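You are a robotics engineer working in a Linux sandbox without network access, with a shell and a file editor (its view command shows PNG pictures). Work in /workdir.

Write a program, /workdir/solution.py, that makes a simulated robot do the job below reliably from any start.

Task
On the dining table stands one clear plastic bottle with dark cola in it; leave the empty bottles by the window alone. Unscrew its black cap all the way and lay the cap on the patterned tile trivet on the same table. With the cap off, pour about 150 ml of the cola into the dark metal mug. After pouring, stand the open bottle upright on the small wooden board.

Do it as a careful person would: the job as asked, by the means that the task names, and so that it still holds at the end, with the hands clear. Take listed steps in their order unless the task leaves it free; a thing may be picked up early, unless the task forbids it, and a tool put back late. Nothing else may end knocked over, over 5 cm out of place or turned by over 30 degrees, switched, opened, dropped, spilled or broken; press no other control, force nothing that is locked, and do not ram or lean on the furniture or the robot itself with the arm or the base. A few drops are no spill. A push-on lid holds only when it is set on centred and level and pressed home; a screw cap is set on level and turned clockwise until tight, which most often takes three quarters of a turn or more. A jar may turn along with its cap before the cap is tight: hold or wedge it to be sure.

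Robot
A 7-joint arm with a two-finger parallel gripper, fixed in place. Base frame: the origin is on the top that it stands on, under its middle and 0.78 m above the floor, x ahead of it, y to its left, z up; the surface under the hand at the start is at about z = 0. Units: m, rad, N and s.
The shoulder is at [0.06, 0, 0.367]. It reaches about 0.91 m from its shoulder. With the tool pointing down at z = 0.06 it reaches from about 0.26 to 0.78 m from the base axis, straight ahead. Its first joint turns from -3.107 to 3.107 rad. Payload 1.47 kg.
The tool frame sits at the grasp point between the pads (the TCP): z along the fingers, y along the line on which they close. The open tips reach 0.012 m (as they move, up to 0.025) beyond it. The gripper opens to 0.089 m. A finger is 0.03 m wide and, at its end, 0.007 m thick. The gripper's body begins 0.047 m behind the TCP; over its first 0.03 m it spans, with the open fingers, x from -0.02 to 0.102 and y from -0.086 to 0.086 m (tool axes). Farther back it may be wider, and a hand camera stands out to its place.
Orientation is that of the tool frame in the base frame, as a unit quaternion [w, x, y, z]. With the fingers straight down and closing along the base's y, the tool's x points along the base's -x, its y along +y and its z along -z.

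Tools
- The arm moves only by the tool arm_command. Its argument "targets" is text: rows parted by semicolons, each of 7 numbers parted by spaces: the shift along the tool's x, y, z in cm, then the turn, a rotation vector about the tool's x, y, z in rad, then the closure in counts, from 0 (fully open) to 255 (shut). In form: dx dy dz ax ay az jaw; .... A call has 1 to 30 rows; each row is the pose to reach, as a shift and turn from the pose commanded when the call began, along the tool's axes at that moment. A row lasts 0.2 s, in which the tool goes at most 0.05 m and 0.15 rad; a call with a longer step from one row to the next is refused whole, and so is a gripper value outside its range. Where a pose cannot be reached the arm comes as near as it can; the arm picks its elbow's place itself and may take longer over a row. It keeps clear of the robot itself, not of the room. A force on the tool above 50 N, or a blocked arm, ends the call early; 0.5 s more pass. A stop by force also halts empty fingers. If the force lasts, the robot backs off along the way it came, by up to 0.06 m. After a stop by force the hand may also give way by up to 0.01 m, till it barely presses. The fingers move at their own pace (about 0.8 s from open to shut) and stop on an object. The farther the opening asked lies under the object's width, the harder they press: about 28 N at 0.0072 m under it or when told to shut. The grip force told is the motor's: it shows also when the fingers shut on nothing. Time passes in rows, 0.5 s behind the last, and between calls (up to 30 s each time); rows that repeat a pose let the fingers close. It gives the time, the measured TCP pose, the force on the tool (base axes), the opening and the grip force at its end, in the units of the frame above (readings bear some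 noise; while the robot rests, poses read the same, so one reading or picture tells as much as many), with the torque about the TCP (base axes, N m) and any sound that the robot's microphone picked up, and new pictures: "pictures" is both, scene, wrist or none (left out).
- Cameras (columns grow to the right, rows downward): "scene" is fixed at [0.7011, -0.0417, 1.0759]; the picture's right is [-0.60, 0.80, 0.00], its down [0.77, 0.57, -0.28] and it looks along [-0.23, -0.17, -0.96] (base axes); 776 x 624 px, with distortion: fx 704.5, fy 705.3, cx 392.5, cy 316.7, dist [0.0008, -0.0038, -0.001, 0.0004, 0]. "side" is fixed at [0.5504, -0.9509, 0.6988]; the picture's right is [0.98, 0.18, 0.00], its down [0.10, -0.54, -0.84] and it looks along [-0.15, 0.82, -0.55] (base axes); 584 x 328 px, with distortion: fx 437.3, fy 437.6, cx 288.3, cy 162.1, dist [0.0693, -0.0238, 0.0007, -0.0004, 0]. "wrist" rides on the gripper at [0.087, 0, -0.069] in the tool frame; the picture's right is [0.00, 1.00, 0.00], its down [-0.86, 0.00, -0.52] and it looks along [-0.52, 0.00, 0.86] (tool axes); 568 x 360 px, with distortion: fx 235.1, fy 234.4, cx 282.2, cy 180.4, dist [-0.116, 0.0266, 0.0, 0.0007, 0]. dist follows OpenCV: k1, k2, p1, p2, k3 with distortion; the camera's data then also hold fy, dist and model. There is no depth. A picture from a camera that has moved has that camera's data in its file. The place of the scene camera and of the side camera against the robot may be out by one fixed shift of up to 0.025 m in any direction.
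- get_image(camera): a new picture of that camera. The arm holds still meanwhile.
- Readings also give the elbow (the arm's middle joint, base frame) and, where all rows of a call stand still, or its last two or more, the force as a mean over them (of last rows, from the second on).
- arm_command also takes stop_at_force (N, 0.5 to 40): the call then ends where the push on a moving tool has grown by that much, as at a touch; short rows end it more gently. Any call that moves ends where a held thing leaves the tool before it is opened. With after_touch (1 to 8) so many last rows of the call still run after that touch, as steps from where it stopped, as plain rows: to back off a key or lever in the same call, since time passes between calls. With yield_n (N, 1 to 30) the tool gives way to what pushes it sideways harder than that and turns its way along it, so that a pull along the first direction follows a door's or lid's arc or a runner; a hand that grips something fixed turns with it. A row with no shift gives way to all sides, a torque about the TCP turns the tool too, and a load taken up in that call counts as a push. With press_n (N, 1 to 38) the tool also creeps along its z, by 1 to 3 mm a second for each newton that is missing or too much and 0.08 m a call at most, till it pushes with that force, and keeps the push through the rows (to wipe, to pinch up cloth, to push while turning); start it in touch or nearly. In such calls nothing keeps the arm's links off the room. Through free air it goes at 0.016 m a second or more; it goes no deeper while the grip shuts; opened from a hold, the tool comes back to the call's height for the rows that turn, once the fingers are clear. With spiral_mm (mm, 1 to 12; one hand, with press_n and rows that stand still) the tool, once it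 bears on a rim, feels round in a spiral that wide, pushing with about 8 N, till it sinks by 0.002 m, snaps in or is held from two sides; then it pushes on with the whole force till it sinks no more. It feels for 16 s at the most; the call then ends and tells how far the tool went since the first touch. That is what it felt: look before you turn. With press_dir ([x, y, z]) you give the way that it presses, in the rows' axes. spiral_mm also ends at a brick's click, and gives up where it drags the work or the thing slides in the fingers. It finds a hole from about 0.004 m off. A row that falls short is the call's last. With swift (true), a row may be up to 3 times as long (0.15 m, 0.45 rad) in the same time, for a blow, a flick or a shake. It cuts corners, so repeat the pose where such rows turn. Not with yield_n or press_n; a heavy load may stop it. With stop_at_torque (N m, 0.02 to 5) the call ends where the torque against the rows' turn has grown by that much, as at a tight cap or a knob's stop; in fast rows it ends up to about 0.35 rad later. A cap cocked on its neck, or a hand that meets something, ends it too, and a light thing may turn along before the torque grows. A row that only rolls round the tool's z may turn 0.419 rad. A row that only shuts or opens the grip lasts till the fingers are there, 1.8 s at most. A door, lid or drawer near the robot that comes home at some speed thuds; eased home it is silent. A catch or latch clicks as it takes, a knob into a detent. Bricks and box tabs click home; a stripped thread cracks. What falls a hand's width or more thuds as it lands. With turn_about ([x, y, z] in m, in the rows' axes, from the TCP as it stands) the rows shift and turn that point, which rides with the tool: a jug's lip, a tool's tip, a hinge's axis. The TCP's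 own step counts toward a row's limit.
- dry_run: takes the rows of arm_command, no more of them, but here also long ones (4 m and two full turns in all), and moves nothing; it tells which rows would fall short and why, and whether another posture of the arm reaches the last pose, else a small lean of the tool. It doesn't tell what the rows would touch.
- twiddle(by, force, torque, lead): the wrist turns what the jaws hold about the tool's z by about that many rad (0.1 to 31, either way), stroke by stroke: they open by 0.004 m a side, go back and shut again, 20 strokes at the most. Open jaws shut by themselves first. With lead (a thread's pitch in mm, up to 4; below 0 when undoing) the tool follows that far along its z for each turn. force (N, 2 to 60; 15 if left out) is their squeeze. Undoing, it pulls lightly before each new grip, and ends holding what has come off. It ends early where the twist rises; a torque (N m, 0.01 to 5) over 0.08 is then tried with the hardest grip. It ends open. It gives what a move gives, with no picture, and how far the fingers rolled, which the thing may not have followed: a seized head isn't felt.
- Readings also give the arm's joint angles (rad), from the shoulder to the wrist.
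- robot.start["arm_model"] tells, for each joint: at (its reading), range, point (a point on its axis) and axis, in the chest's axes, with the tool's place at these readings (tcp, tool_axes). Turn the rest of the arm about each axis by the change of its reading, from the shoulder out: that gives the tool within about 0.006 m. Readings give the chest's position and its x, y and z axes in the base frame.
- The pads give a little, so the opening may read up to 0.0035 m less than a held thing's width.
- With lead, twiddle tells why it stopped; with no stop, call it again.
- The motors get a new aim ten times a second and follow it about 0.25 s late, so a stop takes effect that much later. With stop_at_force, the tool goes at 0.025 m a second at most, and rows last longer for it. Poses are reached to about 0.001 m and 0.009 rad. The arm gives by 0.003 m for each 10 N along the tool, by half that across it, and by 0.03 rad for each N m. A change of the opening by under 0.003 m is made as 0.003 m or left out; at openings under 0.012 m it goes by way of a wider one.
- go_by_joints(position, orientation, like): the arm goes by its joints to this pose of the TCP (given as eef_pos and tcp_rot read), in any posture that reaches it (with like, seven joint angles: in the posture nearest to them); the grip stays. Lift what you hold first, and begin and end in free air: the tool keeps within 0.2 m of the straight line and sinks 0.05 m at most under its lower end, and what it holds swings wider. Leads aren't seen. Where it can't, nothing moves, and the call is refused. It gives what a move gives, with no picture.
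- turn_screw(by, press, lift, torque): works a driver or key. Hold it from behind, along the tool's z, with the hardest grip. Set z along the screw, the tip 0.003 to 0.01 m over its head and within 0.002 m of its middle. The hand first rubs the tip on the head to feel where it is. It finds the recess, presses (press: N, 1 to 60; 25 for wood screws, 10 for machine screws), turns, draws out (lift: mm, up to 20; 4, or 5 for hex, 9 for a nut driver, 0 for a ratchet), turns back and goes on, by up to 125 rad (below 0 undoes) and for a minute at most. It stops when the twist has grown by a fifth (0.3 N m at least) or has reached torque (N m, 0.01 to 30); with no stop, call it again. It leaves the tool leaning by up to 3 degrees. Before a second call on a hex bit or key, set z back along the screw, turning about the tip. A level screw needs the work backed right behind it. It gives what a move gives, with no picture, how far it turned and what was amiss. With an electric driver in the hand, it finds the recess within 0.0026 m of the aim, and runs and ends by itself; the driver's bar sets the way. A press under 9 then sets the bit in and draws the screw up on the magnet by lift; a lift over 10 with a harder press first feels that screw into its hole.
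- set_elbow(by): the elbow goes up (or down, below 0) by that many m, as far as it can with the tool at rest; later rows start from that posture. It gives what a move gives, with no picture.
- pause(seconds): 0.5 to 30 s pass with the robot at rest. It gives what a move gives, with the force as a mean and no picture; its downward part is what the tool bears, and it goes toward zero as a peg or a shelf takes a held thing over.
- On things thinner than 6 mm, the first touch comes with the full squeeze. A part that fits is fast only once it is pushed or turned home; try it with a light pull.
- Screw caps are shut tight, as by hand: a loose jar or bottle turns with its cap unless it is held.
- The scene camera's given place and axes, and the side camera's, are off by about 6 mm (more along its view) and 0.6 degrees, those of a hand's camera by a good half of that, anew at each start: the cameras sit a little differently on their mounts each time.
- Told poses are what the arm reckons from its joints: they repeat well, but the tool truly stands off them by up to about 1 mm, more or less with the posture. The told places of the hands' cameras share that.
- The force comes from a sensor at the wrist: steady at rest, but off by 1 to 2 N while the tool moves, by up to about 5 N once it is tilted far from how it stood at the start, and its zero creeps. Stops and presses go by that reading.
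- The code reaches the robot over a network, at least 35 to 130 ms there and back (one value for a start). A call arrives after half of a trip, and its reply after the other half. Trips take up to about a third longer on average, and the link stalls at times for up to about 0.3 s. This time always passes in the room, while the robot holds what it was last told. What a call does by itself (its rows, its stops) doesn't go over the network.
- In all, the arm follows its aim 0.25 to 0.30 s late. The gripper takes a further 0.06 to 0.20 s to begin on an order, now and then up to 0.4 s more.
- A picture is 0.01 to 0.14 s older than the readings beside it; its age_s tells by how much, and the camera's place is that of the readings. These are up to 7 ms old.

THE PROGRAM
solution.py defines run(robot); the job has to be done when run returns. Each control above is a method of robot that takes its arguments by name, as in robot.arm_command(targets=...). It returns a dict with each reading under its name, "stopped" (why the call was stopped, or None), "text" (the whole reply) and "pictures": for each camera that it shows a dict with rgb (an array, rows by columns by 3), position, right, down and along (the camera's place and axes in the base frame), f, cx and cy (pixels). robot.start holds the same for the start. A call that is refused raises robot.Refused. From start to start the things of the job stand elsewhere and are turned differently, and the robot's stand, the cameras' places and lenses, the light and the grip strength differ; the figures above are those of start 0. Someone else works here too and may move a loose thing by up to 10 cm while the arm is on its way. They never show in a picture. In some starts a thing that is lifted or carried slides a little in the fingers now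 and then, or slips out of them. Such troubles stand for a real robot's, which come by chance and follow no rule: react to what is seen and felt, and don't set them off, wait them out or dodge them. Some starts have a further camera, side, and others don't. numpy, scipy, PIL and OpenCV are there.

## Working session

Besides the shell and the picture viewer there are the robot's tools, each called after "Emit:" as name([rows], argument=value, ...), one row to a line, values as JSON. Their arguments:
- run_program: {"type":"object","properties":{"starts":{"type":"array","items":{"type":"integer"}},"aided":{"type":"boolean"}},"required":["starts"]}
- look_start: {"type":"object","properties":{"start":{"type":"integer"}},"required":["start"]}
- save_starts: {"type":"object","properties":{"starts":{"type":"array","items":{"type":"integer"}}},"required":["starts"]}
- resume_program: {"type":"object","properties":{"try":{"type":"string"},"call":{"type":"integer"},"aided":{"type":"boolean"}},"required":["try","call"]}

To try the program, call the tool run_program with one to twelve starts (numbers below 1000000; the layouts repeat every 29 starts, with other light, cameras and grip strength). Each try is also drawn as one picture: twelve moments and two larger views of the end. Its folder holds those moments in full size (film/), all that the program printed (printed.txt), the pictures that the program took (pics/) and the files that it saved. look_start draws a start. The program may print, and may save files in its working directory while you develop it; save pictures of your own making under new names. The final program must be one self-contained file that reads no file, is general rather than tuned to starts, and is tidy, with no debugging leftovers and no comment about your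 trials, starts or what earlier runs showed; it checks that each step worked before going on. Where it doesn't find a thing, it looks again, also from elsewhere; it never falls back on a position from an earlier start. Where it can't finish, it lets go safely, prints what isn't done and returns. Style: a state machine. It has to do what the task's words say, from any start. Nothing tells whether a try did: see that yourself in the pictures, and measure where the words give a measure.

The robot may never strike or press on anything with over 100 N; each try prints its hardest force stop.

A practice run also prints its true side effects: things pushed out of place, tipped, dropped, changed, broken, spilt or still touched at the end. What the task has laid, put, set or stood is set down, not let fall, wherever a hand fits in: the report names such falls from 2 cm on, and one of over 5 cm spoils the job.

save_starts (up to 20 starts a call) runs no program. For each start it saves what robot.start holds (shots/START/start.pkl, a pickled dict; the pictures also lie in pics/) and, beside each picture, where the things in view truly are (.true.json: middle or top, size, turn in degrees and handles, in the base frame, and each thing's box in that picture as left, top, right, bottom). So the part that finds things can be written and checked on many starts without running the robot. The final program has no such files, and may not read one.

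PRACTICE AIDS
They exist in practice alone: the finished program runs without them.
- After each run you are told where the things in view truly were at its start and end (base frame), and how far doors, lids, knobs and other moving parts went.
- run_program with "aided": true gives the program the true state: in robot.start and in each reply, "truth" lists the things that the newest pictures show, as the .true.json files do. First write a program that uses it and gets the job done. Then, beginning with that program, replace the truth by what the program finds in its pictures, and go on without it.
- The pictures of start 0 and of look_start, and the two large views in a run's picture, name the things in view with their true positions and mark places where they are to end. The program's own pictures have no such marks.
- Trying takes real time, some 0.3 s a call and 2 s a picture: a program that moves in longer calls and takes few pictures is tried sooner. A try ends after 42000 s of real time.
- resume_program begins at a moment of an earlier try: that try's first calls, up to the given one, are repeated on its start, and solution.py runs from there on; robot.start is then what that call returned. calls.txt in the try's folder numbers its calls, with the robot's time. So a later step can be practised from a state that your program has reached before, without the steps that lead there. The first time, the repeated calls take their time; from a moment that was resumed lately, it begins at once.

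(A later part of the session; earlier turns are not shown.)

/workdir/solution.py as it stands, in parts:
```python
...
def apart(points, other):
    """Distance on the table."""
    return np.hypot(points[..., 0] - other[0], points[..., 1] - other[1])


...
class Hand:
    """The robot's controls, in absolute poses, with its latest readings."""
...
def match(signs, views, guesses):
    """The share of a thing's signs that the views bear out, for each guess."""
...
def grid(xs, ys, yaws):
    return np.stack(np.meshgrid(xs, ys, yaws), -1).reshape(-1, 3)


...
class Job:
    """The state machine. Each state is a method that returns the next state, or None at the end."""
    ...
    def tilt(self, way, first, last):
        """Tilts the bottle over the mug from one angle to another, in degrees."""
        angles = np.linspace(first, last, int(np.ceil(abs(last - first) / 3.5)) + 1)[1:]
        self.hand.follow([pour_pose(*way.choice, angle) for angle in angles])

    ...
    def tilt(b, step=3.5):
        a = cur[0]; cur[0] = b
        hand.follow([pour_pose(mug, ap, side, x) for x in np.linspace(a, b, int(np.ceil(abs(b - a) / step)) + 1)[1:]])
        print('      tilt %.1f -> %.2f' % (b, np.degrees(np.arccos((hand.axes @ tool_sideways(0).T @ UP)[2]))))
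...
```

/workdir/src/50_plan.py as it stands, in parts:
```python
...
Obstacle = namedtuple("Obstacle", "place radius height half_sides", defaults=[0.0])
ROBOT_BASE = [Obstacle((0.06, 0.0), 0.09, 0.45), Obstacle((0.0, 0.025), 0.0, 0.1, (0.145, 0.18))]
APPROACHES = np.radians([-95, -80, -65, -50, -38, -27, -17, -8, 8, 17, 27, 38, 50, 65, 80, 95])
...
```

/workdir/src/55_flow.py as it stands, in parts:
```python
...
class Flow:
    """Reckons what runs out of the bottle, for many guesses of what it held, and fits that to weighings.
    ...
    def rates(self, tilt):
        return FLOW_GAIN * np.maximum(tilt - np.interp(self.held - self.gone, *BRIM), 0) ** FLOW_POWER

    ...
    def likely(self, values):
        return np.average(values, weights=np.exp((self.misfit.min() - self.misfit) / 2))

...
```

```bash
cd /workdir; cat src/60_job.py; cat dev/dbg.py; cat dev/build.sh; cat dev/p5.py; cat dev/base.py
```

```text
# ------------------------------------------------------------------ the job


class Job:
    """The state machine. Each state is a method that returns the next state, or None at the end."""

    def __init__(self, robot):
        self.hand = Hand(robot)
        self.model = self.hand.model
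        self.eyes = Eyes(self.hand)
        scene = View(robot.start["pictures"]["scene"])
        self.middle = scene.origin - scene.axes[2] * scene.origin[2] / scene.axes[2, 2]
        self.spots = {}         # name -> (x, y, yaw)
        self.scene_error = {}   # name -> how far beside its place the scene camera shows the thing
        self.missed = 0         # surveys in a row that did not show everything
        self.taken_at = None    # the pose in which the held thing was picked up
        self.push = 25          # N on the cap while it is broken loose
        self.filled = None      # ml in the bottle before pouring, by its level
        self.cola = 0.0         # ml in the held bottle
        self.poured = 0.0
        self.cap_off = self.cap_laid = self.bottle_stood = False

    def run(self):
        state, visits = self.survey, Counter()
        try:
            while state:
                name = state.__name__
                visits[name] += 1
                if visits[name] > (15 if name == "survey" else 6):
                    raise Stuck(f"the step {name} keeps failing")
                print(f"{self.hand.time:6.1f} s  {name}")
                state = state()
        except (Stuck, self.hand.robot.Refused) as trouble:
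            print("Giving up:", trouble)
            self.let_go()
        print("Not done: " + ", ".join(self.to_do()) if self.to_do() else f"Done, with {self.poured:.0f} ml poured.")

    def to_do(self):
        steps = {"unscrew the cap": self.cap_off, "lay the cap on the trivet": self.cap_laid,
                 f"pour {DOSE} ml into the mug ({self.poured:.0f} ml are in it)": self.poured > ENOUGH,
                 "stand the bottle on the board": self.bottle_stood}
        return [step for step, done in steps.items() if not done]

    # ---- looking

    def seek(self, thing, views):
        """Finds a thing round its last place, or anywhere if that is not known."""
        near, reach = (self.spots[thing.name], SHIFT_REACH) if thing.name in self.spots else (self.middle, 0.6)
        spot = find(thing, views, near, reach, self.look_alike(thing))
        if spot is None:
            return False
        if thing is not OPEN_BOTTLE or apart(spot, near) > 0.015:   # else the fingers knew its place better
            self.spots[thing.name] = spot
        return True

    def look_alike(self, thing):
        """The place of the thing that `thing` could be mistaken for."""
        return self.spots.get({"bottle": "mug", "mug": "bottle"}.get(thing.name))

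    def match_cameras(self, thing, pairs):
        """Learns the scene camera's error at a thing from pictures of both cameras."""
        spot, errors = self.spots[thing.name], []
        for wrist, scene in pairs:
            true, shown = find(thing, [wrist], spot, 0.03), find(thing, [scene], spot, 0.07)
            if true is not None and shown is not None:
                errors.append((shown - true) * [1, 1, 0])
        if errors:
            self.scene_error[thing.name] = np.mean(errors, 0)

    def have_moved(self, *things):
        """Whether the scene camera shows that someone has moved a thing. Notes where to, or forgets its place."""
        view, moved = self.eyes.scene(), False
        for thing in (each for each in things if each.name in self.scene_error):
            error = self.scene_error[thing.name]
            due = self.spots[thing.name] + error
            shown = find(thing, [view], due, SHIFT_REACH)
            if shown is not None and apart(shown, due) > 0.012:
                self.spots[thing.name], moved = shown - error, True
            elif shown is None and in_sight(thing, view, due):
                del self.spots[thing.name]
                moved = True
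        return moved

    def obstacles(self):
        mug = self.spots["mug"]
        return ROBOT_BASE + [Obstacle(mug, MUG_RADIUS, MUG_TOP), Obstacle(mug, HANDLE_REACH, HANDLE_TOP)]

    def choose(self, ways, later=(), more_obstacles=()):
        """The best of the ways from the present posture, or None."""
        postures = np.tile(self.hand.joints, (len(ways), 1))
        best = best_way(self.model, postures, ways, later, self.obstacles() + list(more_obstacles))
        return None if best is None else ways[best]

    def survey(self):
        """Looks the table over with empty fingers, and takes up the first step that is not done."""
        self.hand.rise(0.33)
        aside, radius = [(0.0, 0.36), (0.4, 0.46), (-0.4, 0.46)][self.missed % 3]
        pairs = []
        for bearing in self.model.bearing(self.middle) + aside + np.array([0.45, -0.15, -0.75]):
            self.hand.hover(at_height(self.model.shoulder, 0.5) + radius * heading(bearing))
            pairs.append((self.eyes.wrist(), self.eyes.scene()))
        things = [OPEN_BOTTLE if self.cap_off else CAPPED_BOTTLE, MUG, BOARD, TRIVET] + [CAP] * self.cap_off
        lost = [thing.name for thing in things if not self.seek(thing, [wrist for wrist, _ in pairs])]
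        self.missed = self.missed + 1 if lost else 0
        if self.missed > 3:
            raise Stuck("cannot find the " + ", ".join(lost))
        if lost:
            self.spots = {name: spot for name, spot in self.spots.items() if name not in lost}
            return self.survey
        for thing in (MUG, BOARD):
            self.match_cameras(thing, pairs)
        if not self.cap_off:
            return self.grip_cap
        self.cap_laid = apart(self.spots["cap"], self.spots["trivet"]) < TRIVET_RADIUS - CAP_RADIUS
        self.bottle_stood = on_board(self.spots["bottle"], self.spots["board"])
        if not self.cap_laid:
            return self.fetch_cap
        return self.grip_bottle if self.to_do() else None

    def sight(self, thing):
        """Sights a thing from two opposite sides, which cancels the camera's error, and stays over it."""
        hand, spot = self.hand, self.spots[thing.name]
        hand.hover(at_height(spot, OVER_BOTTLE), TWIST + np.pi)
        first = find(thing, [self.eyes.wrist()], spot, 0.04)
        for _ in range(2):
            hand.roll(np.pi / 2)
        second = find(thing, [self.eyes.wrist()], spot, 0.04)
        if first is None or second is None or apart(first, second) > 0.025:
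            return False
        self.eyes.mount += hand.axes.T @ at_height(first - second, 0) / 2
        self.spots[thing.name] = (first + second) / 2
        hand.move(at_height(self.spots[thing.name], OVER_BOTTLE), hand.upright())
        hand.tare()
        return True

    # ---- the cap

    def grip_cap(self):
        hand = self.hand
        if not self.sight(CAPPED_BOTTLE):
            return self.survey
        if hand.move(at_height(self.spots["bottle"], CAP_TOP), step=0.005, stop_at_force=2 * TOUCH):
            hand.grip(SHUT)
            self.taken_at = (hand.place, hand.axes)
            if hand.holds(2 * CAP_RADIUS):
                return self.loosen_cap
        return self.back_off

    def press_centred(self, push):
        """Pushes the bottle down, giving way sideways till it stands flat on its whole foot."""
        hand = self.hand
        for _ in range(10):
            aim = (hand.place + self.spots["bottle"]) / 2 + 0.0002 * hand.force
            hand.move(at_height(aim, hand.place[2]), hand.upright(), rest=2, press_n=push)
            if apart(hand.force, (0, 0)) < 1.5 and abs(hand.force[2] - push) < 3:
                break

    def wind_back(self):
        """Takes a new grip on the cap if the wrist is near the end of its turn."""
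        hand = self.hand
        if hand.joints[6] < -1.0:
            hand.grip(AJAR)
            for stroke in [(2.6 - hand.joints[6]) / 2] * 2:
                hand.roll(stroke)
            hand.grip(SHUT)

    def loosen_cap(self):
        """Breaks the cap loose while the push holds the bottle fast on its mat."""
        self.wind_back()
        self.press_centred(self.push)
        for _ in range(2):
            self.hand.roll(-0.35)
        self.push = 35
        return self.unscrew_cap if abs(self.hand.twist) < LOOSE_TWIST else self.loosen_cap

    def unscrew_cap(self):
        """Turns the cap well past the end of its thread, then tries whether it lifts off."""
        hand = self.hand
        self.press_centred(3)
        for _ in range(4):
            self.wind_back()
            hand.move(at_height(self.spots["bottle"], hand.place[2] + 0.0003), hand.upright())
            hand.roll(-1.8, press_n=3)
        self.taken_at = (hand.place, hand.axes)
        hand.move(hand.place + 0.01 * UP, step=0.005)
        if hand.weigh() > 2:
            hand.move(*self.taken_at, step=0.003)
            return self.loosen_cap
        self.cap_off = True
        return self.lay_cap

    def lay_cap(self):
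        hand, aimed = self.hand, self.spots["trivet"]
        self.spots.pop("cap", None)
        hand.rise(OVER_BOTTLE, step=0.01)
        if not hand.holds(2 * CAP_RADIUS):
            return self.put_back
        way = self.choose(reach_down_ways(self.model, aimed, TRIVET_TOP + CAP_HEIGHT, 0.03))
        if way is None:
            raise Stuck("cannot reach the trivet")
        low, axes = way.poses[1]
        for height in (OVER_BOTTLE, 0.15):
            hand.move(at_height(low, height), axes)
            if not hand.holds(2 * CAP_RADIUS) or not self.seek(TRIVET, [self.eyes.wrist()]):
                return self.put_back
            if apart(self.spots["trivet"], aimed) > 0.02:
                return self.lay_cap
        hand.move(low + 0.04 * UP)
        if hand.holds(2 * CAP_RADIUS) and hand.touch_down(low, axes):
            self.spots["cap"] = at_height(low, 0)
        return self.back_off

    def fetch_cap(self):
        """Picks the cap up from where it has fallen or been put."""
        hand = self.hand
        if not self.sight(CAP):
            return self.survey
        way = self.choose(reach_down_ways(self.model, self.spots["cap"], CAP_HEIGHT, 0),
                          more_obstacles=[Obstacle(self.spots["bottle"], BOTTLE_RADIUS, CAP_TOP)])
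        if way is None:
            raise Stuck("cannot reach the cap")
        low, axes = way.poses[1]
        hand.jaw = AJAR
        hand.move(*way.poses[0])
        hand.move(low + 0.06 * UP)
        hand.touch_down(low, axes)
        hand.move(hand.place + 0.005 * UP)
        hand.grip(SHUT)
        self.taken_at = (hand.place, hand.axes)
        return self.lay_cap if hand.holds(2 * CAP_RADIUS) else self.back_off

    # ---- the bottle

    def grip_bottle(self):
        """Comes at the bottle from the side that suits pouring and setting down, and lifts it."""
        hand, model, spot = self.hand, self.model, self.spots["bottle"]
        floor = BOARD_TOP if self.bottle_stood else MAT_TOP
        ways = grasp_ways(model, spot, floor)
        postures = np.array([model.sideways(*way.poses[0], np.sign(way.choice)) for way in ways])
        later = [pour_ways(model, self.spots["mug"]), stand_ways(model, self.spots["board"])]
        best = best_way(model, postures, ways, later, self.obstacles() + [Obstacle(self.spots["cap"], 0.03, 0.04)])
        if best is None:
            raise Stuck("cannot reach the bottle from the side")
        high, far, near, (hold, axes), _ = ways[best].poses
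        hand.swing(*high, postures[best])
        aside = np.zeros(3)
        for place, _ in (far, near):
            hand.move(place + aside, axes)
            view = self.eyes.wrist()
            seen = find(OPEN_BOTTLE, [view], spot, 0.04)
            if seen is None or apart(seen, spot) > 0.02:
                return self.back_off
            aside = axes[:, 1] * (axes[:, 1] @ (seen - hold))
        cola = cola_seen(view, spot + aside, floor)
        if not hand.move(hold + aside, axes, step=0.005, stop_at_force=2 * TOUCH):
            return self.back_off
        hand.tare()
        hand.grip(SHUT)
        if not hand.holds(2 * BOTTLE_RADIUS):
            return self.back_off
        self.taken_at, self.bottle_stood = (hold + aside, axes), False
        self.spots["bottle"] = spot + aside
        hand.rise(hold[2] + 0.015, step=0.005)
        weighed = ML_PER_NEWTON * (hand.weigh() - EMPTY_WEIGHT)
        self.cola = weighed if cola is None or abs(cola - weighed) > 100 else cola
        if not self.poured:
            self.filled = cola
        return self.carry_bottle

    def carry_bottle(self):
        self.hand.rise(CARRY_HEIGHT, step=0.02)
        if not self.hand.holds(2 * BOTTLE_RADIUS):
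            return self.put_back
        self.have_moved(MUG, BOARD)
        if "mug" not in self.spots or "board" not in self.spots:
            return self.put_back
        return self.stand_bottle if self.poured > ENOUGH else self.pour

    def tilt(self, way, flow, angle):
        """Tilts the bottle over the mug to an angle in degrees."""
        hand = self.hand
        rows = int(abs(angle - hand.tilt()) / TILT_STEP) + 1
        hand.follow([pour_pose(*way.choice, each) for each in np.linspace(hand.tilt(), angle, rows + 1)[1:]])
        flow.tilted(hand.tilt(), rows, hand.time)

    def pour(self):
        hand = self.hand
        way = self.choose(pour_ways(self.model, self.spots["mug"]), [stand_ways(self.model, self.spots["board"])])
        if way is None or not hand.move(*way.poses[0], step=0.02):
            return self.put_back
        if self.have_moved(MUG):
            return self.carry_bottle
        flow = Flow(self.cola, hand.time)
        self.tilt(way, flow, DRY_TILT)
        if not self.have_moved(MUG):
            self.dose(way, flow, DOSE - self.poured)
        self.tilt(way, flow, 0)
        self.poured += flow.likely(flow.gone)
        self.cola = flow.likely(flow.held - flow.gone)
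        return self.carry_bottle

    def dose(self, way, flow, wanted):
        """Lets the cola run at a steady tilt, weighing all the while, and stops it in time."""
        hand, deadline = self.hand, self.hand.time + 40
        while hand.holds(2 * BOTTLE_RADIUS) and hand.time < deadline:
            if flow.tilt_for(wanted) > flow.tilt + 1:
                self.tilt(way, flow, flow.tilt_for(wanted))
            flow.weigh(hand.weigh(0.5), hand.time)
            if flow.seconds_left(wanted) < 1.0:
                time.sleep(max(flow.seconds_left(wanted), 0))
                break
        self.tilt(way, flow, flow.tilt - 1.9 * TILT_STEP)

    def stand_bottle(self):
        hand = self.hand
        way = self.choose(stand_ways(self.model, self.spots["board"]))
        if way is None or not hand.move(*way.poses[0], step=0.02):
            return self.put_back
        if self.have_moved(MUG, BOARD):
            return self.carry_bottle
        (stand, axes), behind = way.poses[1:3]
        hand.move(stand + 0.07 * UP, axes, step=0.02)
        if not hand.stopped and not hand.touch_down(stand, axes) and hand.is_laden():
            return self.put_back
        self.spots["bottle"] = way.choice
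        hand.grip(OPEN)
        hand.move(*behind, step=0.015)
        self.check_dose(cola_seen(self.eyes.wrist(), way.choice, BOARD_TOP))
        hand.rise(SAFE_HEIGHT)
        return self.survey

    def check_dose(self, left):
        """Takes the drop of the cola's level as a second measure of what was poured."""
        print(f"          {self.poured:.0f} ml by weight")
        if left is not None and self.filled is not None:
            print(f"          {self.filled - left:.0f} ml by level")
            self.poured = (self.poured + self.filled - left) / 2

    # ---- getting out of trouble

    def put_back(self):
        """Sets what is held down where it was taken from."""
        hand = self.hand
        if hand.is_laden():
            place, axes = self.taken_at
            if apart(hand.place, place) > 0.02:
                hand.rise(CARRY_HEIGHT + 0.04)
                hand.move(at_height(place, hand.place[2]), axes, step=0.02)
            hand.touch_down(place, axes)
        return self.back_off

    def back_off(self):
        """Opens the fingers, draws the hand back along them and takes it up."""
        hand = self.hand
        hand.grip(OPEN)
        hand.move(hand.place - LAST_LOOK * hand.axes[:, 2], step=0.015)
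        hand.rise(SAFE_HEIGHT)
        return self.survey

    def let_go(self):
        if self.hand.jaw != OPEN:
            self.put_back()
            self.back_off()


def on_board(spot, board):
    offset = turn(-UP * board[2]) @ (spot - board)
    return all(np.abs(offset[:2]) < np.array(BOARD_HALF) - BOTTLE_RADIUS)


def run(robot):
    Job(robot).run()


# ---- dev only
_out = print
def print(*a):
    with open('log.txt', 'a') as f: _out(*a, file=f)
    if str(a[0]).startswith(('Giving', 'Not done', 'Done', '          poured')): _out(str(a[0]).strip(), *a[1:])
np.set_printoptions(precision=4, suppress=True, linewidth=200)
_find = find
def find(thing, views, near, reach, taken=None):
    g = _find(thing._replace(sure=-9), views, near, reach, taken); s = match(thing.signs, views, g[None])[0]
    print('      find', thing.name, len(views), 'reach', reach, g, '%.2f' % s, 'd=%.3f' % apart(g, near), '' if s >= thing.sure else 'MISS')
    return g if s >= thing.sure else None
_read = Hand.read
def _rd(self, reply):
    _read(self, reply); self.n = getattr(self, 'n', -1) + 1
    import sys as _s
    f = _s._getframe(1); names = []
    while f and len(names) < 5 and f.f_code.co_name != 'run': names.append(f.f_code.co_name); f = f.f_back
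    print('   .', self.time, '<'.join(n for n in names if n not in ('follow',)), self.place, 'F', self.force, 'M', reply['moment'], 'w', self.opening, reply['grasp_force'], 'q', self.joints.round(2), (self.stopped or '')[:70], reply.get('sound') or '')
Hand.read = _rd
_tilt = Job.tilt
def _tl(self, way, a, b):
    _tilt(self, way, a, b); print('      tilt %.1f -> %.1f' % (b, np.degrees(np.arccos((self.hand.axes @ tool_sideways(0).T @ UP)[2]))))
Job.tilt = _tl
_bo = Job.back_off
def back_off(self):
    _r = self.hand.rise
    def rise(*a, **k):
        self.eyes.picture('wrist'); print('      LEVELPIC mount', self.eyes.mount, 'spot', self.spots.get('bottle'), 'weight', self.weight); self.hand.rise = _r; return _r(*a, **k)
    self.hand.rise = rise
    return _bo(self)
Job.back_off = back_off
#!/bin/bash
cd /workdir; cat src/*.py > solution.py; for f in "$@"; do cat dev/$f.py >> solution.py; done; python3 -c "import ast;ast.parse(open('solution.py').read())"
exec(open('/workdir/dev/base.py').read())
def truth(s):
    T={}
    for f in glob.glob('/workdir/shots/%d/pics/*.true.json'%s):
        j=json.load(open(f)); j=j['things'] if isinstance(j,dict) else j
        for t in j: T[t['name']]=t
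    T=truth_of([dict(truth=T)]); T['board']=np.r_[T['board'],T['yaw']]
    for k in ('bottle','mug','trivet'): T[k]=np.r_[T[k],0]
    return T
def obst(T): return ROBOT_BASE+[Obstacle(T['mug'],MUG_RADIUS,MUG_TOP),Obstacle(T['mug'],HANDLE_REACH,HANDLE_TOP)]
def visible(st,M,q,pose,thing,spot):
    for p,R in pose: q=M.solve(q,p[None],R[None],20)[0]
    v=View(st['pictures']['scene']); c,r=M.spheres(q,np.vstack([HELD_BODY,HELD_NECK])); v.hide(c[0],r)
    return np.hstack([f for _,f in thing.signs(v,spot[None])]).mean()
def plan(st,T,vis=False):
    M=ArmModel(st); obs=obst(T); A=np.degrees(APPROACHES).round(); out={}
    q=M.downward(at_height(T['bottle'],OVER_BOTTLE),np.pi+1.0)[None]; W=reach_down_ways(M,T['trivet'],0.04,0.03)
    i=best_way(M,q.repeat(len(W),0),W,[],obs); out['lay']=None if i is None else (int(i//8),int(i%8),round(float(rate_ways(M,q,[W[i]],obs)[1][0]),2))
    G=grasp_ways(M,T['bottle'],MAT_TOP); P=pour_ways(M,T['mug']); S=stand_ways(M,T['board']); Q=np.array([M.sideways(*w.poses[0],np.sign(w.choice)) for w in G])
    i=best_way(M,Q,G,[P,S],obs+[Obstacle(T['trivet'],0.03,0.04)]); out['grasp']=out['pour']=out['stand']=None
    if i is None: return out
    q,m=rate_ways(M,Q[i:i+1],[G[i]],obs); out['grasp']=(int(A[i]),round(float(m[0]),2))
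    if vis: out['v0']=(round(float(visible(st,M,q,[],MUG,T['mug'])),2),round(float(visible(st,M,q,[],BOARD,T['board'])),2))
    j=best_way(M,q.repeat(len(P),0),P,[S],obs)
    if j is None: return out
    if vis: out['vmug']=[round(float(visible(st,M,q,P[j].poses[:k],MUG,T['mug'])),2) for k in (1,2,3)]
    q,m=rate_ways(M,q,[P[j]],obs); out['pour']=(int(A[j//2]),int(j%2),round(float(m[0]),2))
    k=best_way(M,q.repeat(len(S),0),S,[],obs)
    if k is None: return out
    if vis: out['vboard']=round(float(visible(st,M,q,S[k].poses[:1],BOARD,T['board'])),2)
    q,m=rate_ways(M,q,[S[k]],obs); out['stand']=(int(A[k%16]),int(k//16),round(float(m[0]),2))
    return out
def start(s): return pickle.load(open('/workdir/shots/%d/start.pkl'%s,'rb'))
if __name__=='__main__':
    for s in range(29): print(s,plan(start(s),truth(s),True))
import sys,time,json,pickle,glob; sys.path.insert(0,'/workdir/dev')
from data import *
from mont import mont
exec(''.join(open(f).read() for f in sorted(glob.glob('/workdir/src/*.py'))))
np.set_printoptions(precision=3,suppress=True,linewidth=170)
def loadpic(p):
    d=json.load(open(p+'.json')); d['rgb']=cv2.imread(p+'.png')[...,::-1].copy(); return d
def sc(thing,views,g): return float(match(thing.signs,views,g[None])[0]) if g is not None else -1
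```

```bash
cd /workdir; sed -i 's/Obstacle((0.06, 0.0), 0.09, 0.45)/Obstacle((0.06, 0.0), 0.085, 0.35)/' src/50_plan.py; time python3 dev/p5.py
```

```text
0 {'lay': (0, 3, 2.72), 'grasp': (38, 2.99), 'pour': (38, 0, 1.68), 'stand': (17, 3, 2.32), 'v0': (1.0, 1.0), 'vmug': [0.34, 0.54, 0.59], 'vboard': 0.5}
1 {'lay': (0, 1, 2.5), 'grasp': (38, 2.99), 'pour': (38, 1, 1.68), 'stand': (8, 3, 2.02), 'v0': (1.0, 1.0), 'vmug': [0.19, 0.69, 0.91], 'vboard': 0.14}
2 {'lay': (0, 1, 2.51), 'grasp': (38, 2.99), 'pour': (38, 1, 1.68), 'stand': (8, 3, 2.02), 'v0': (1.0, 1.0), 'vmug': [0.5, 0.77, 0.84], 'vboard': 0.54}
3 {'lay': (1, 1, 2.34), 'grasp': (38, 2.99), 'pour': (38, 1, 1.68), 'stand': (95, 3, 0.43), 'v0': (1.0, 1.0), 'vmug': [0.0, 0.04, 0.5], 'vboard': 0.29}
4 {'lay': (0, 1, 2.51), 'grasp': (38, 2.99), 'pour': (38, 0, 1.68), 'stand': (27, 0, 2.98), 'v0': (1.0, 1.0), 'vmug': [0.38, 0.82, 0.87], 'vboard': 0.68}
5 {'lay': (0, 1, 2.74), 'grasp': (38, 2.99), 'pour': (65, 1, 1.6), 'stand': (80, 0, 2.93), 'v0': (1.0, 1.0), 'vmug': [0.0, 0.09, 0.61], 'vboard': 0.43}
6 {'lay': (0, 1, 2.5), 'grasp': (38, 2.99), 'pour': (38, 1, 1.68), 'stand': (27, 0, 2.98), 'v0': (1.0, 1.0), 'vmug': [0.76, 0.97, 1.0], 'vboard': 0.5}
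7 {'lay': (1, 1, 2.33), 'grasp': (38, 2.99), 'pour': (38, 1, 1.68), 'stand': (95, 0, 1.44), 'v0': (1.0, 1.0), 'vmug': [0.02, 0.0, 0.38], 'vboard': 0.21}
8 {'lay': (0, 1, 2.51), 'grasp': (-27, 2.95), 'pour': (-38, 0, 1.68), 'stand': (-38, 0, 3.0), 'v0': (0.94, 0.75), 'vmug': [0.82, 1.0, 1.0], 'vboard': 0.99}
9 {'lay': (0, 1, 2.73), 'grasp': (38, 2.99), 'pour': (65, 1, 1.6), 'stand': (65, 0, 2.96), 'v0': (1.0, 1.0), 'vmug': [0.0, 0.02, 0.48], 'vboard': 0.19}
10 {'lay': (0, 1, 2.5), 'grasp': (-38, 2.99), 'pour': (-38, 1, 1.68), 'stand': (-38, 0, 3.0), 'v0': (1.0, 1.0), 'vmug': [0.0, 0.34, 0.77], 'vboard': 0.0}
11 {'lay': (1, 1, 2.4), 'grasp': (38, 2.99), 'pour': (38, 0, 1.68), 'stand': (27, 0, 2.51), 'v0': (1.0, 1.0), 'vmug': [0.0, 0.22, 0.65], 'vboard': 0.41}
12 {'lay': (1, 1, 2.34), 'grasp': (-38, 2.99), 'pour': (-38, 0, 1.68), 'stand': (-38, 0, 3.0), 'v0': (0.88, 0.68), 'vmug': [0.81, 1.0, 1.0], 'vboard': 0.89}
13 {'lay': (1, 1, 2.34), 'grasp': (38, 2.99), 'pour': (50, 1, 1.65), 'stand': (80, 1, 2.67), 'v0': (1.0, 1.0), 'vmug': [0.08, 0.5, 0.93], 'vboard': 0.75}
14 {'lay': (1, 1, 2.34), 'grasp': (-27, 2.95), 'pour': (-38, 0, 1.68), 'stand': (-38, 0, 3.0), 'v0': (1.0, 1.0), 'vmug': [0.4, 0.74, 0.85], 'vboard': 0.68}
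15 {'lay': (0, 1, 2.5), 'grasp': (-38, 2.99), 'pour': (-38, 1, 1.68), 'stand': (-38, 0, 3.0), 'v0': (0.88, 1.0), 'vmug': [0.1, 0.0, 0.3], 'vboard': 0.68}
16 {'lay': (1, 1, 2.34), 'grasp': (38, 2.99), 'pour': (38, 0, 1.68), 'stand': (17, 3, 2.21), 'v0': (1.0, 1.0), 'vmug': [0.37, 0.76, 0.97], 'vboard': 0.82}
17 {'lay': (0, 1, 2.51), 'grasp': (-38, 2.99), 'pour': (-38, 0, 1.68), 'stand': (-38, 0, 3.0), 'v0': (0.99, 0.79), 'vmug': [0.74, 0.95, 1.0], 'vboard': 0.86}
18 {'lay': (0, 1, 2.73), 'grasp': (-38, 2.99), 'pour': (-38, 1, 1.68), 'stand': (-38, 0, 3.0), 'v0': (1.0, 1.0), 'vmug': [0.06, 0.76, 0.88], 'vboard': 0.68}
19 {'lay': (0, 1, 2.73), 'grasp': (38, 2.99), 'pour': (38, 1, 1.68), 'stand': (38, 0, 3.0), 'v0': (1.0, 1.0), 'vmug': [0.0, 0.38, 0.85], 'vboard': 0.37}
20 {'lay': (0, 1, 2.5), 'grasp': (38, 2.99), 'pour': (38, 0, 1.68), 'stand': (8, 3, 2.26), 'v0': (1.0, 1.0), 'vmug': [0.0, 0.44, 0.88], 'vboard': 0.66}
21 {'lay': (1, 1, 2.34), 'grasp': (38, 2.99), 'pour': (65, 1, 1.6), 'stand': (38, 0, 3.0), 'v0': (1.0, 1.0), 'vmug': [0.2, 0.0, 0.52], 'vboard': 0.61}
22 {'lay': (0, 1, 2.5), 'grasp': (38, 2.99), 'pour': (38, 0, 1.68), 'stand': (17, 0, 2.84), 'v0': (1.0, 1.0), 'vmug': [0.42, 0.81, 0.87], 'vboard': 0.64}
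23 {'lay': (0, 1, 2.51), 'grasp': (38, 2.99), 'pour': (38, 0, 1.68), 'stand': (8, 3, 2.13), 'v0': (1.0, 1.0), 'vmug': [0.51, 0.84, 1.0], 'vboard': 1.0}
24 {'lay': (0, 1, 2.5), 'grasp': (38, 2.99), 'pour': (38, 0, 1.68), 'stand': (8, 3, 1.37), 'v0': (1.0, 1.0), 'vmug': [0.0, 0.27, 0.53], 'vboard': 0.54}
25 {'lay': (0, 1, 2.5), 'grasp': (38, 2.99), 'pour': (65, 1, 1.6), 'stand': (65, 0, 2.96), 'v0': (1.0, 1.0), 'vmug': [0.0, 0.04, 0.66], 'vboard': 0.0}
26 {'lay': (1, 1, 2.34), 'grasp': (38, 2.99), 'pour': (38, 0, 1.68), 'stand': (17, 0, 2.89), 'v0': (1.0, 1.0), 'vmug': [0.35, 0.76, 0.84], 'vboard': 0.61}
27 {'lay': (1, 1, 2.4), 'grasp': (-27, 2.95), 'pour': (-38, 0, 1.68), 'stand': (-50, 0, 2.98), 'v0': (1.0, 1.0), 'vmug': [0.11, 0.73, 0.84], 'vboard': 0.71}
28 {'lay': (0, 1, 2.51), 'grasp': (38, 2.99), 'pour': (38, 0, 1.68), 'stand': (17, 0, 2.84), 'v0': (1.0, 1.0), 'vmug': [0.06, 0.67, 0.88], 'vboard': 0.71}
real	1m38.217s
user	1m35.455s
sys	0m2.639s
```

```bash
cd /workdir; ls runs; ls runs/013_start29; cat dev/f1.py
```

```text
003_start0
004_start0
005_start0
006_start0
007_start0
008_start1
009_start1
010_start1
011_start0
011_start10
011_start11
011_start12
011_start2
011_start3
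011_start4
011_start5
011_start6
011_start7
011_start8
011_start9
012_start1
013_start29
013_start32
013_start34
013_start36
013_start37
013_start38
013_start39
013_start40
013_start41
013_start42
013_start53
013_start55
014_start40
calls.txt
film
film.png
pics
printed.txt
solution.py
exec(open('/workdir/dev/base.py').read())
import re
def parse(run):
    import os
    txt=open(run+('/log.txt' if os.path.exists(run+'/log.txt') else '/printed.txt')).read(); out=[]; tilt=None
    for l in txt.split('\n'):
        m=re.match(r'\s+\. (\S+) (\S+) \[(.*?)\] F \[(.*?)\] M \[(.*?)\] w (\S+) (\S+) q \[(.*?)\]',l)
        if m: out.append(dict(t=float(m[1]),who=m[2],p=np.array(m[3].split(),float),F=np.array(m[4].split(),float),M=np.array(m[5].split(','),float),w=float(m[6]),q=np.array(m[8].split(),float),tilt=tilt))
        m=re.match(r'\s+tilt (\S+) -> (\S+)',l)
        if m: tilt=float(m[2])
    return out
if __name__=='__main__':
    st=pickle.load(open('shots/0/start.pkl','rb')); model=ArmModel(st)
    for s in (29,34,37,38,39,40,53):
        R=[r for r in parse('runs/013_start%d'%s) if r['who'].startswith('weigh<dose') and r['tilt']<74]
        F=np.array([r['F'] for r in R]); M=np.array([r['M'] for r in R]); T=model.forward(np.array([r['q'] for r in R]))[1]
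        z=T[:,:,2]; a=z*[1,1,0]; a/=np.linalg.norm(a,axis=1)[:,None]; n=np.cross(UP,a)
        ok=np.abs(np.diff([r['t'] for r in R]))<3
        d=lambda x: np.std(np.diff(x,axis=0)[ok],axis=0)/2**.5
        print(s,len(R),'noise F',d(F),'M',d(M),' Mn by L:',[ '%.4f'%d(np.sum((M+np.cross(L*z,F))*n,1)) for L in (0,.1,.15,.18,.2,.22,.25,.3)])
```

```bash
cd /workdir
cat > dev/dbg.py <<'EOF'


# ---- dev only
_out = print
def print(*a):
    with open('log.txt', 'a') as f: _out(*a, file=f)
    if str(a[0]).startswith(('Giving', 'Not done', 'Done')) or 'ml by' in str(a[0]): _out(str(a[0]).strip(), *a[1:])
np.set_printoptions(precision=4, suppress=True, linewidth=200)
_find = find
def find(thing, views, near, reach, taken=None):
    g = _find(thing._replace(sure=-9), views, near, reach, taken); s = match(thing.signs, views, g[None])[0]
    print('      find', thing.name, len(views), 'reach', reach, g, '%.2f' % s, 'd=%.3f' % apart(g, near), '' if s >= thing.sure else 'MISS')
    return g if s >= thing.sure else None
_cs = cola_seen
def cola_seen(view, bottle, floor):
    levels = np.arange(0.04, 0.17, 0.0003)
    scores = match(level_signs, [view], grid(bottle[0], bottle[1], floor + levels)); level = levels[scores.argmax()]
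    r = _cs(view, bottle, floor)
    print('      LEVEL', r, 'level %.4f score %.2f second %.2f' % (level, scores.max(), scores[np.abs(levels - level) > 0.005].max()), 'spot', bottle, 'floor', floor, 'origin', view.origin)
    return r
_read = Hand.read
def _rd(self, reply):
    _read(self, reply); self.n = getattr(self, 'n', -1) + 1
    import sys as _s
    f = _s._getframe(1); names = []
    while f and len(names) < 5 and f.f_code.co_name != 'run': names.append(f.f_code.co_name); f = f.f_back
    print('   .', self.time, '<'.join(n for n in names if n not in ('follow',)), self.place, 'F', self.force, 'M', reply['moment'], 'w', self.opening, reply['grasp_force'], 'q', self.joints.round(2), (self.stopped or '')[:70], reply.get('sound') or '')
Hand.read = _rd
_tilt = Job.tilt
def _tl(self, way, flow, angle):
    a = self.hand.tilt(); _tilt(self, way, flow, angle); print('      tilt %.2f -> %.2f' % (angle, self.hand.tilt()), 'from %.2f' % a, 'held %.0f gone %.1f' % (flow.likely(flow.held), flow.likely(flow.gone)))
Job.tilt = _tl
_fw = Flow.weigh
def _w(self, weight, now):
    _fw(self, weight, now); print('      flow w %.3f held %.0f gone %.1f rate %.1f' % (weight, self.likely(self.held), self.likely(self.gone), self.likely(self.rates(self.tilt))))
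Flow.weigh = _w
_fi = Flow.__init__
def _i(self, cola, now):
    _fi(self, cola, now); print('      PRIOR %.0f' % cola)
Flow.__init__ = _i
EOF
dev/build.sh dbg; wc -l solution.py
```

```text
1076 solution.py
```

Emit:
run_program(starts=[100,101])

```text
start 100: the program ran to its end; ended at 201 s after 119 calls; force stops 0; side effects: none; picture: runs/015_start100/film.png
truly, at the start (base frame, m): soda bottle middle [0.658, 0.163, 0.129], turned 45.0 degrees; middle pewter measure middle [0.245, 0.356, 0.075], turned -144.0 degrees; small board middle [0.361, 0.488, 0.006], turned 45.0 degrees; lid middle [0.658, 0.163, 0.245], turned 45.0 degrees
truly, at the end (base frame, m): soda bottle middle [0.658, 0.165, 0.129], turned 67.0 degrees; middle pewter measure middle [0.245, 0.356, 0.075], turned -144.0 degrees; small board middle [0.361, 0.488, 0.006], turned 45.0 degrees; rubber drip mat middle [0.658, 0.163, 0.003], turned 45.0 degrees
Giving up: the step carry_bottle keeps failing
Not done: pour 150 ml into the mug (0 ml are in it), stand the bottle on the board

start 101: the program ran to its end; ended at 90 s after 59 calls; force stops 0; side effects: soda bottle/cap on the floor; picture: runs/015_start101/film.png
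truly, at the start (base frame, m): soda bottle middle [0.658, 0.163, 0.129], turned 45.0 degrees; middle pewter measure middle [0.506, 0.4, 0.075], turned 71.0 degrees; small board middle [0.361, 0.488, 0.006], turned 45.0 degrees
truly, at the end (base frame, m): soda bottle middle [0.659, 0.167, 0.129], turned 93.0 degrees; middle pewter measure middle [0.506, 0.4, 0.075], turned 71.0 degrees; small board middle [0.361, 0.488, 0.006], turned 45.0 degrees; rubber drip mat middle [0.658, 0.162, 0.003], turned 45.0 degrees
Giving up: cannot reach the trivet
Not done: lay the cap on the trivet, pour 150 ml into the mug (0 ml are in it), stand the bottle on the board
```

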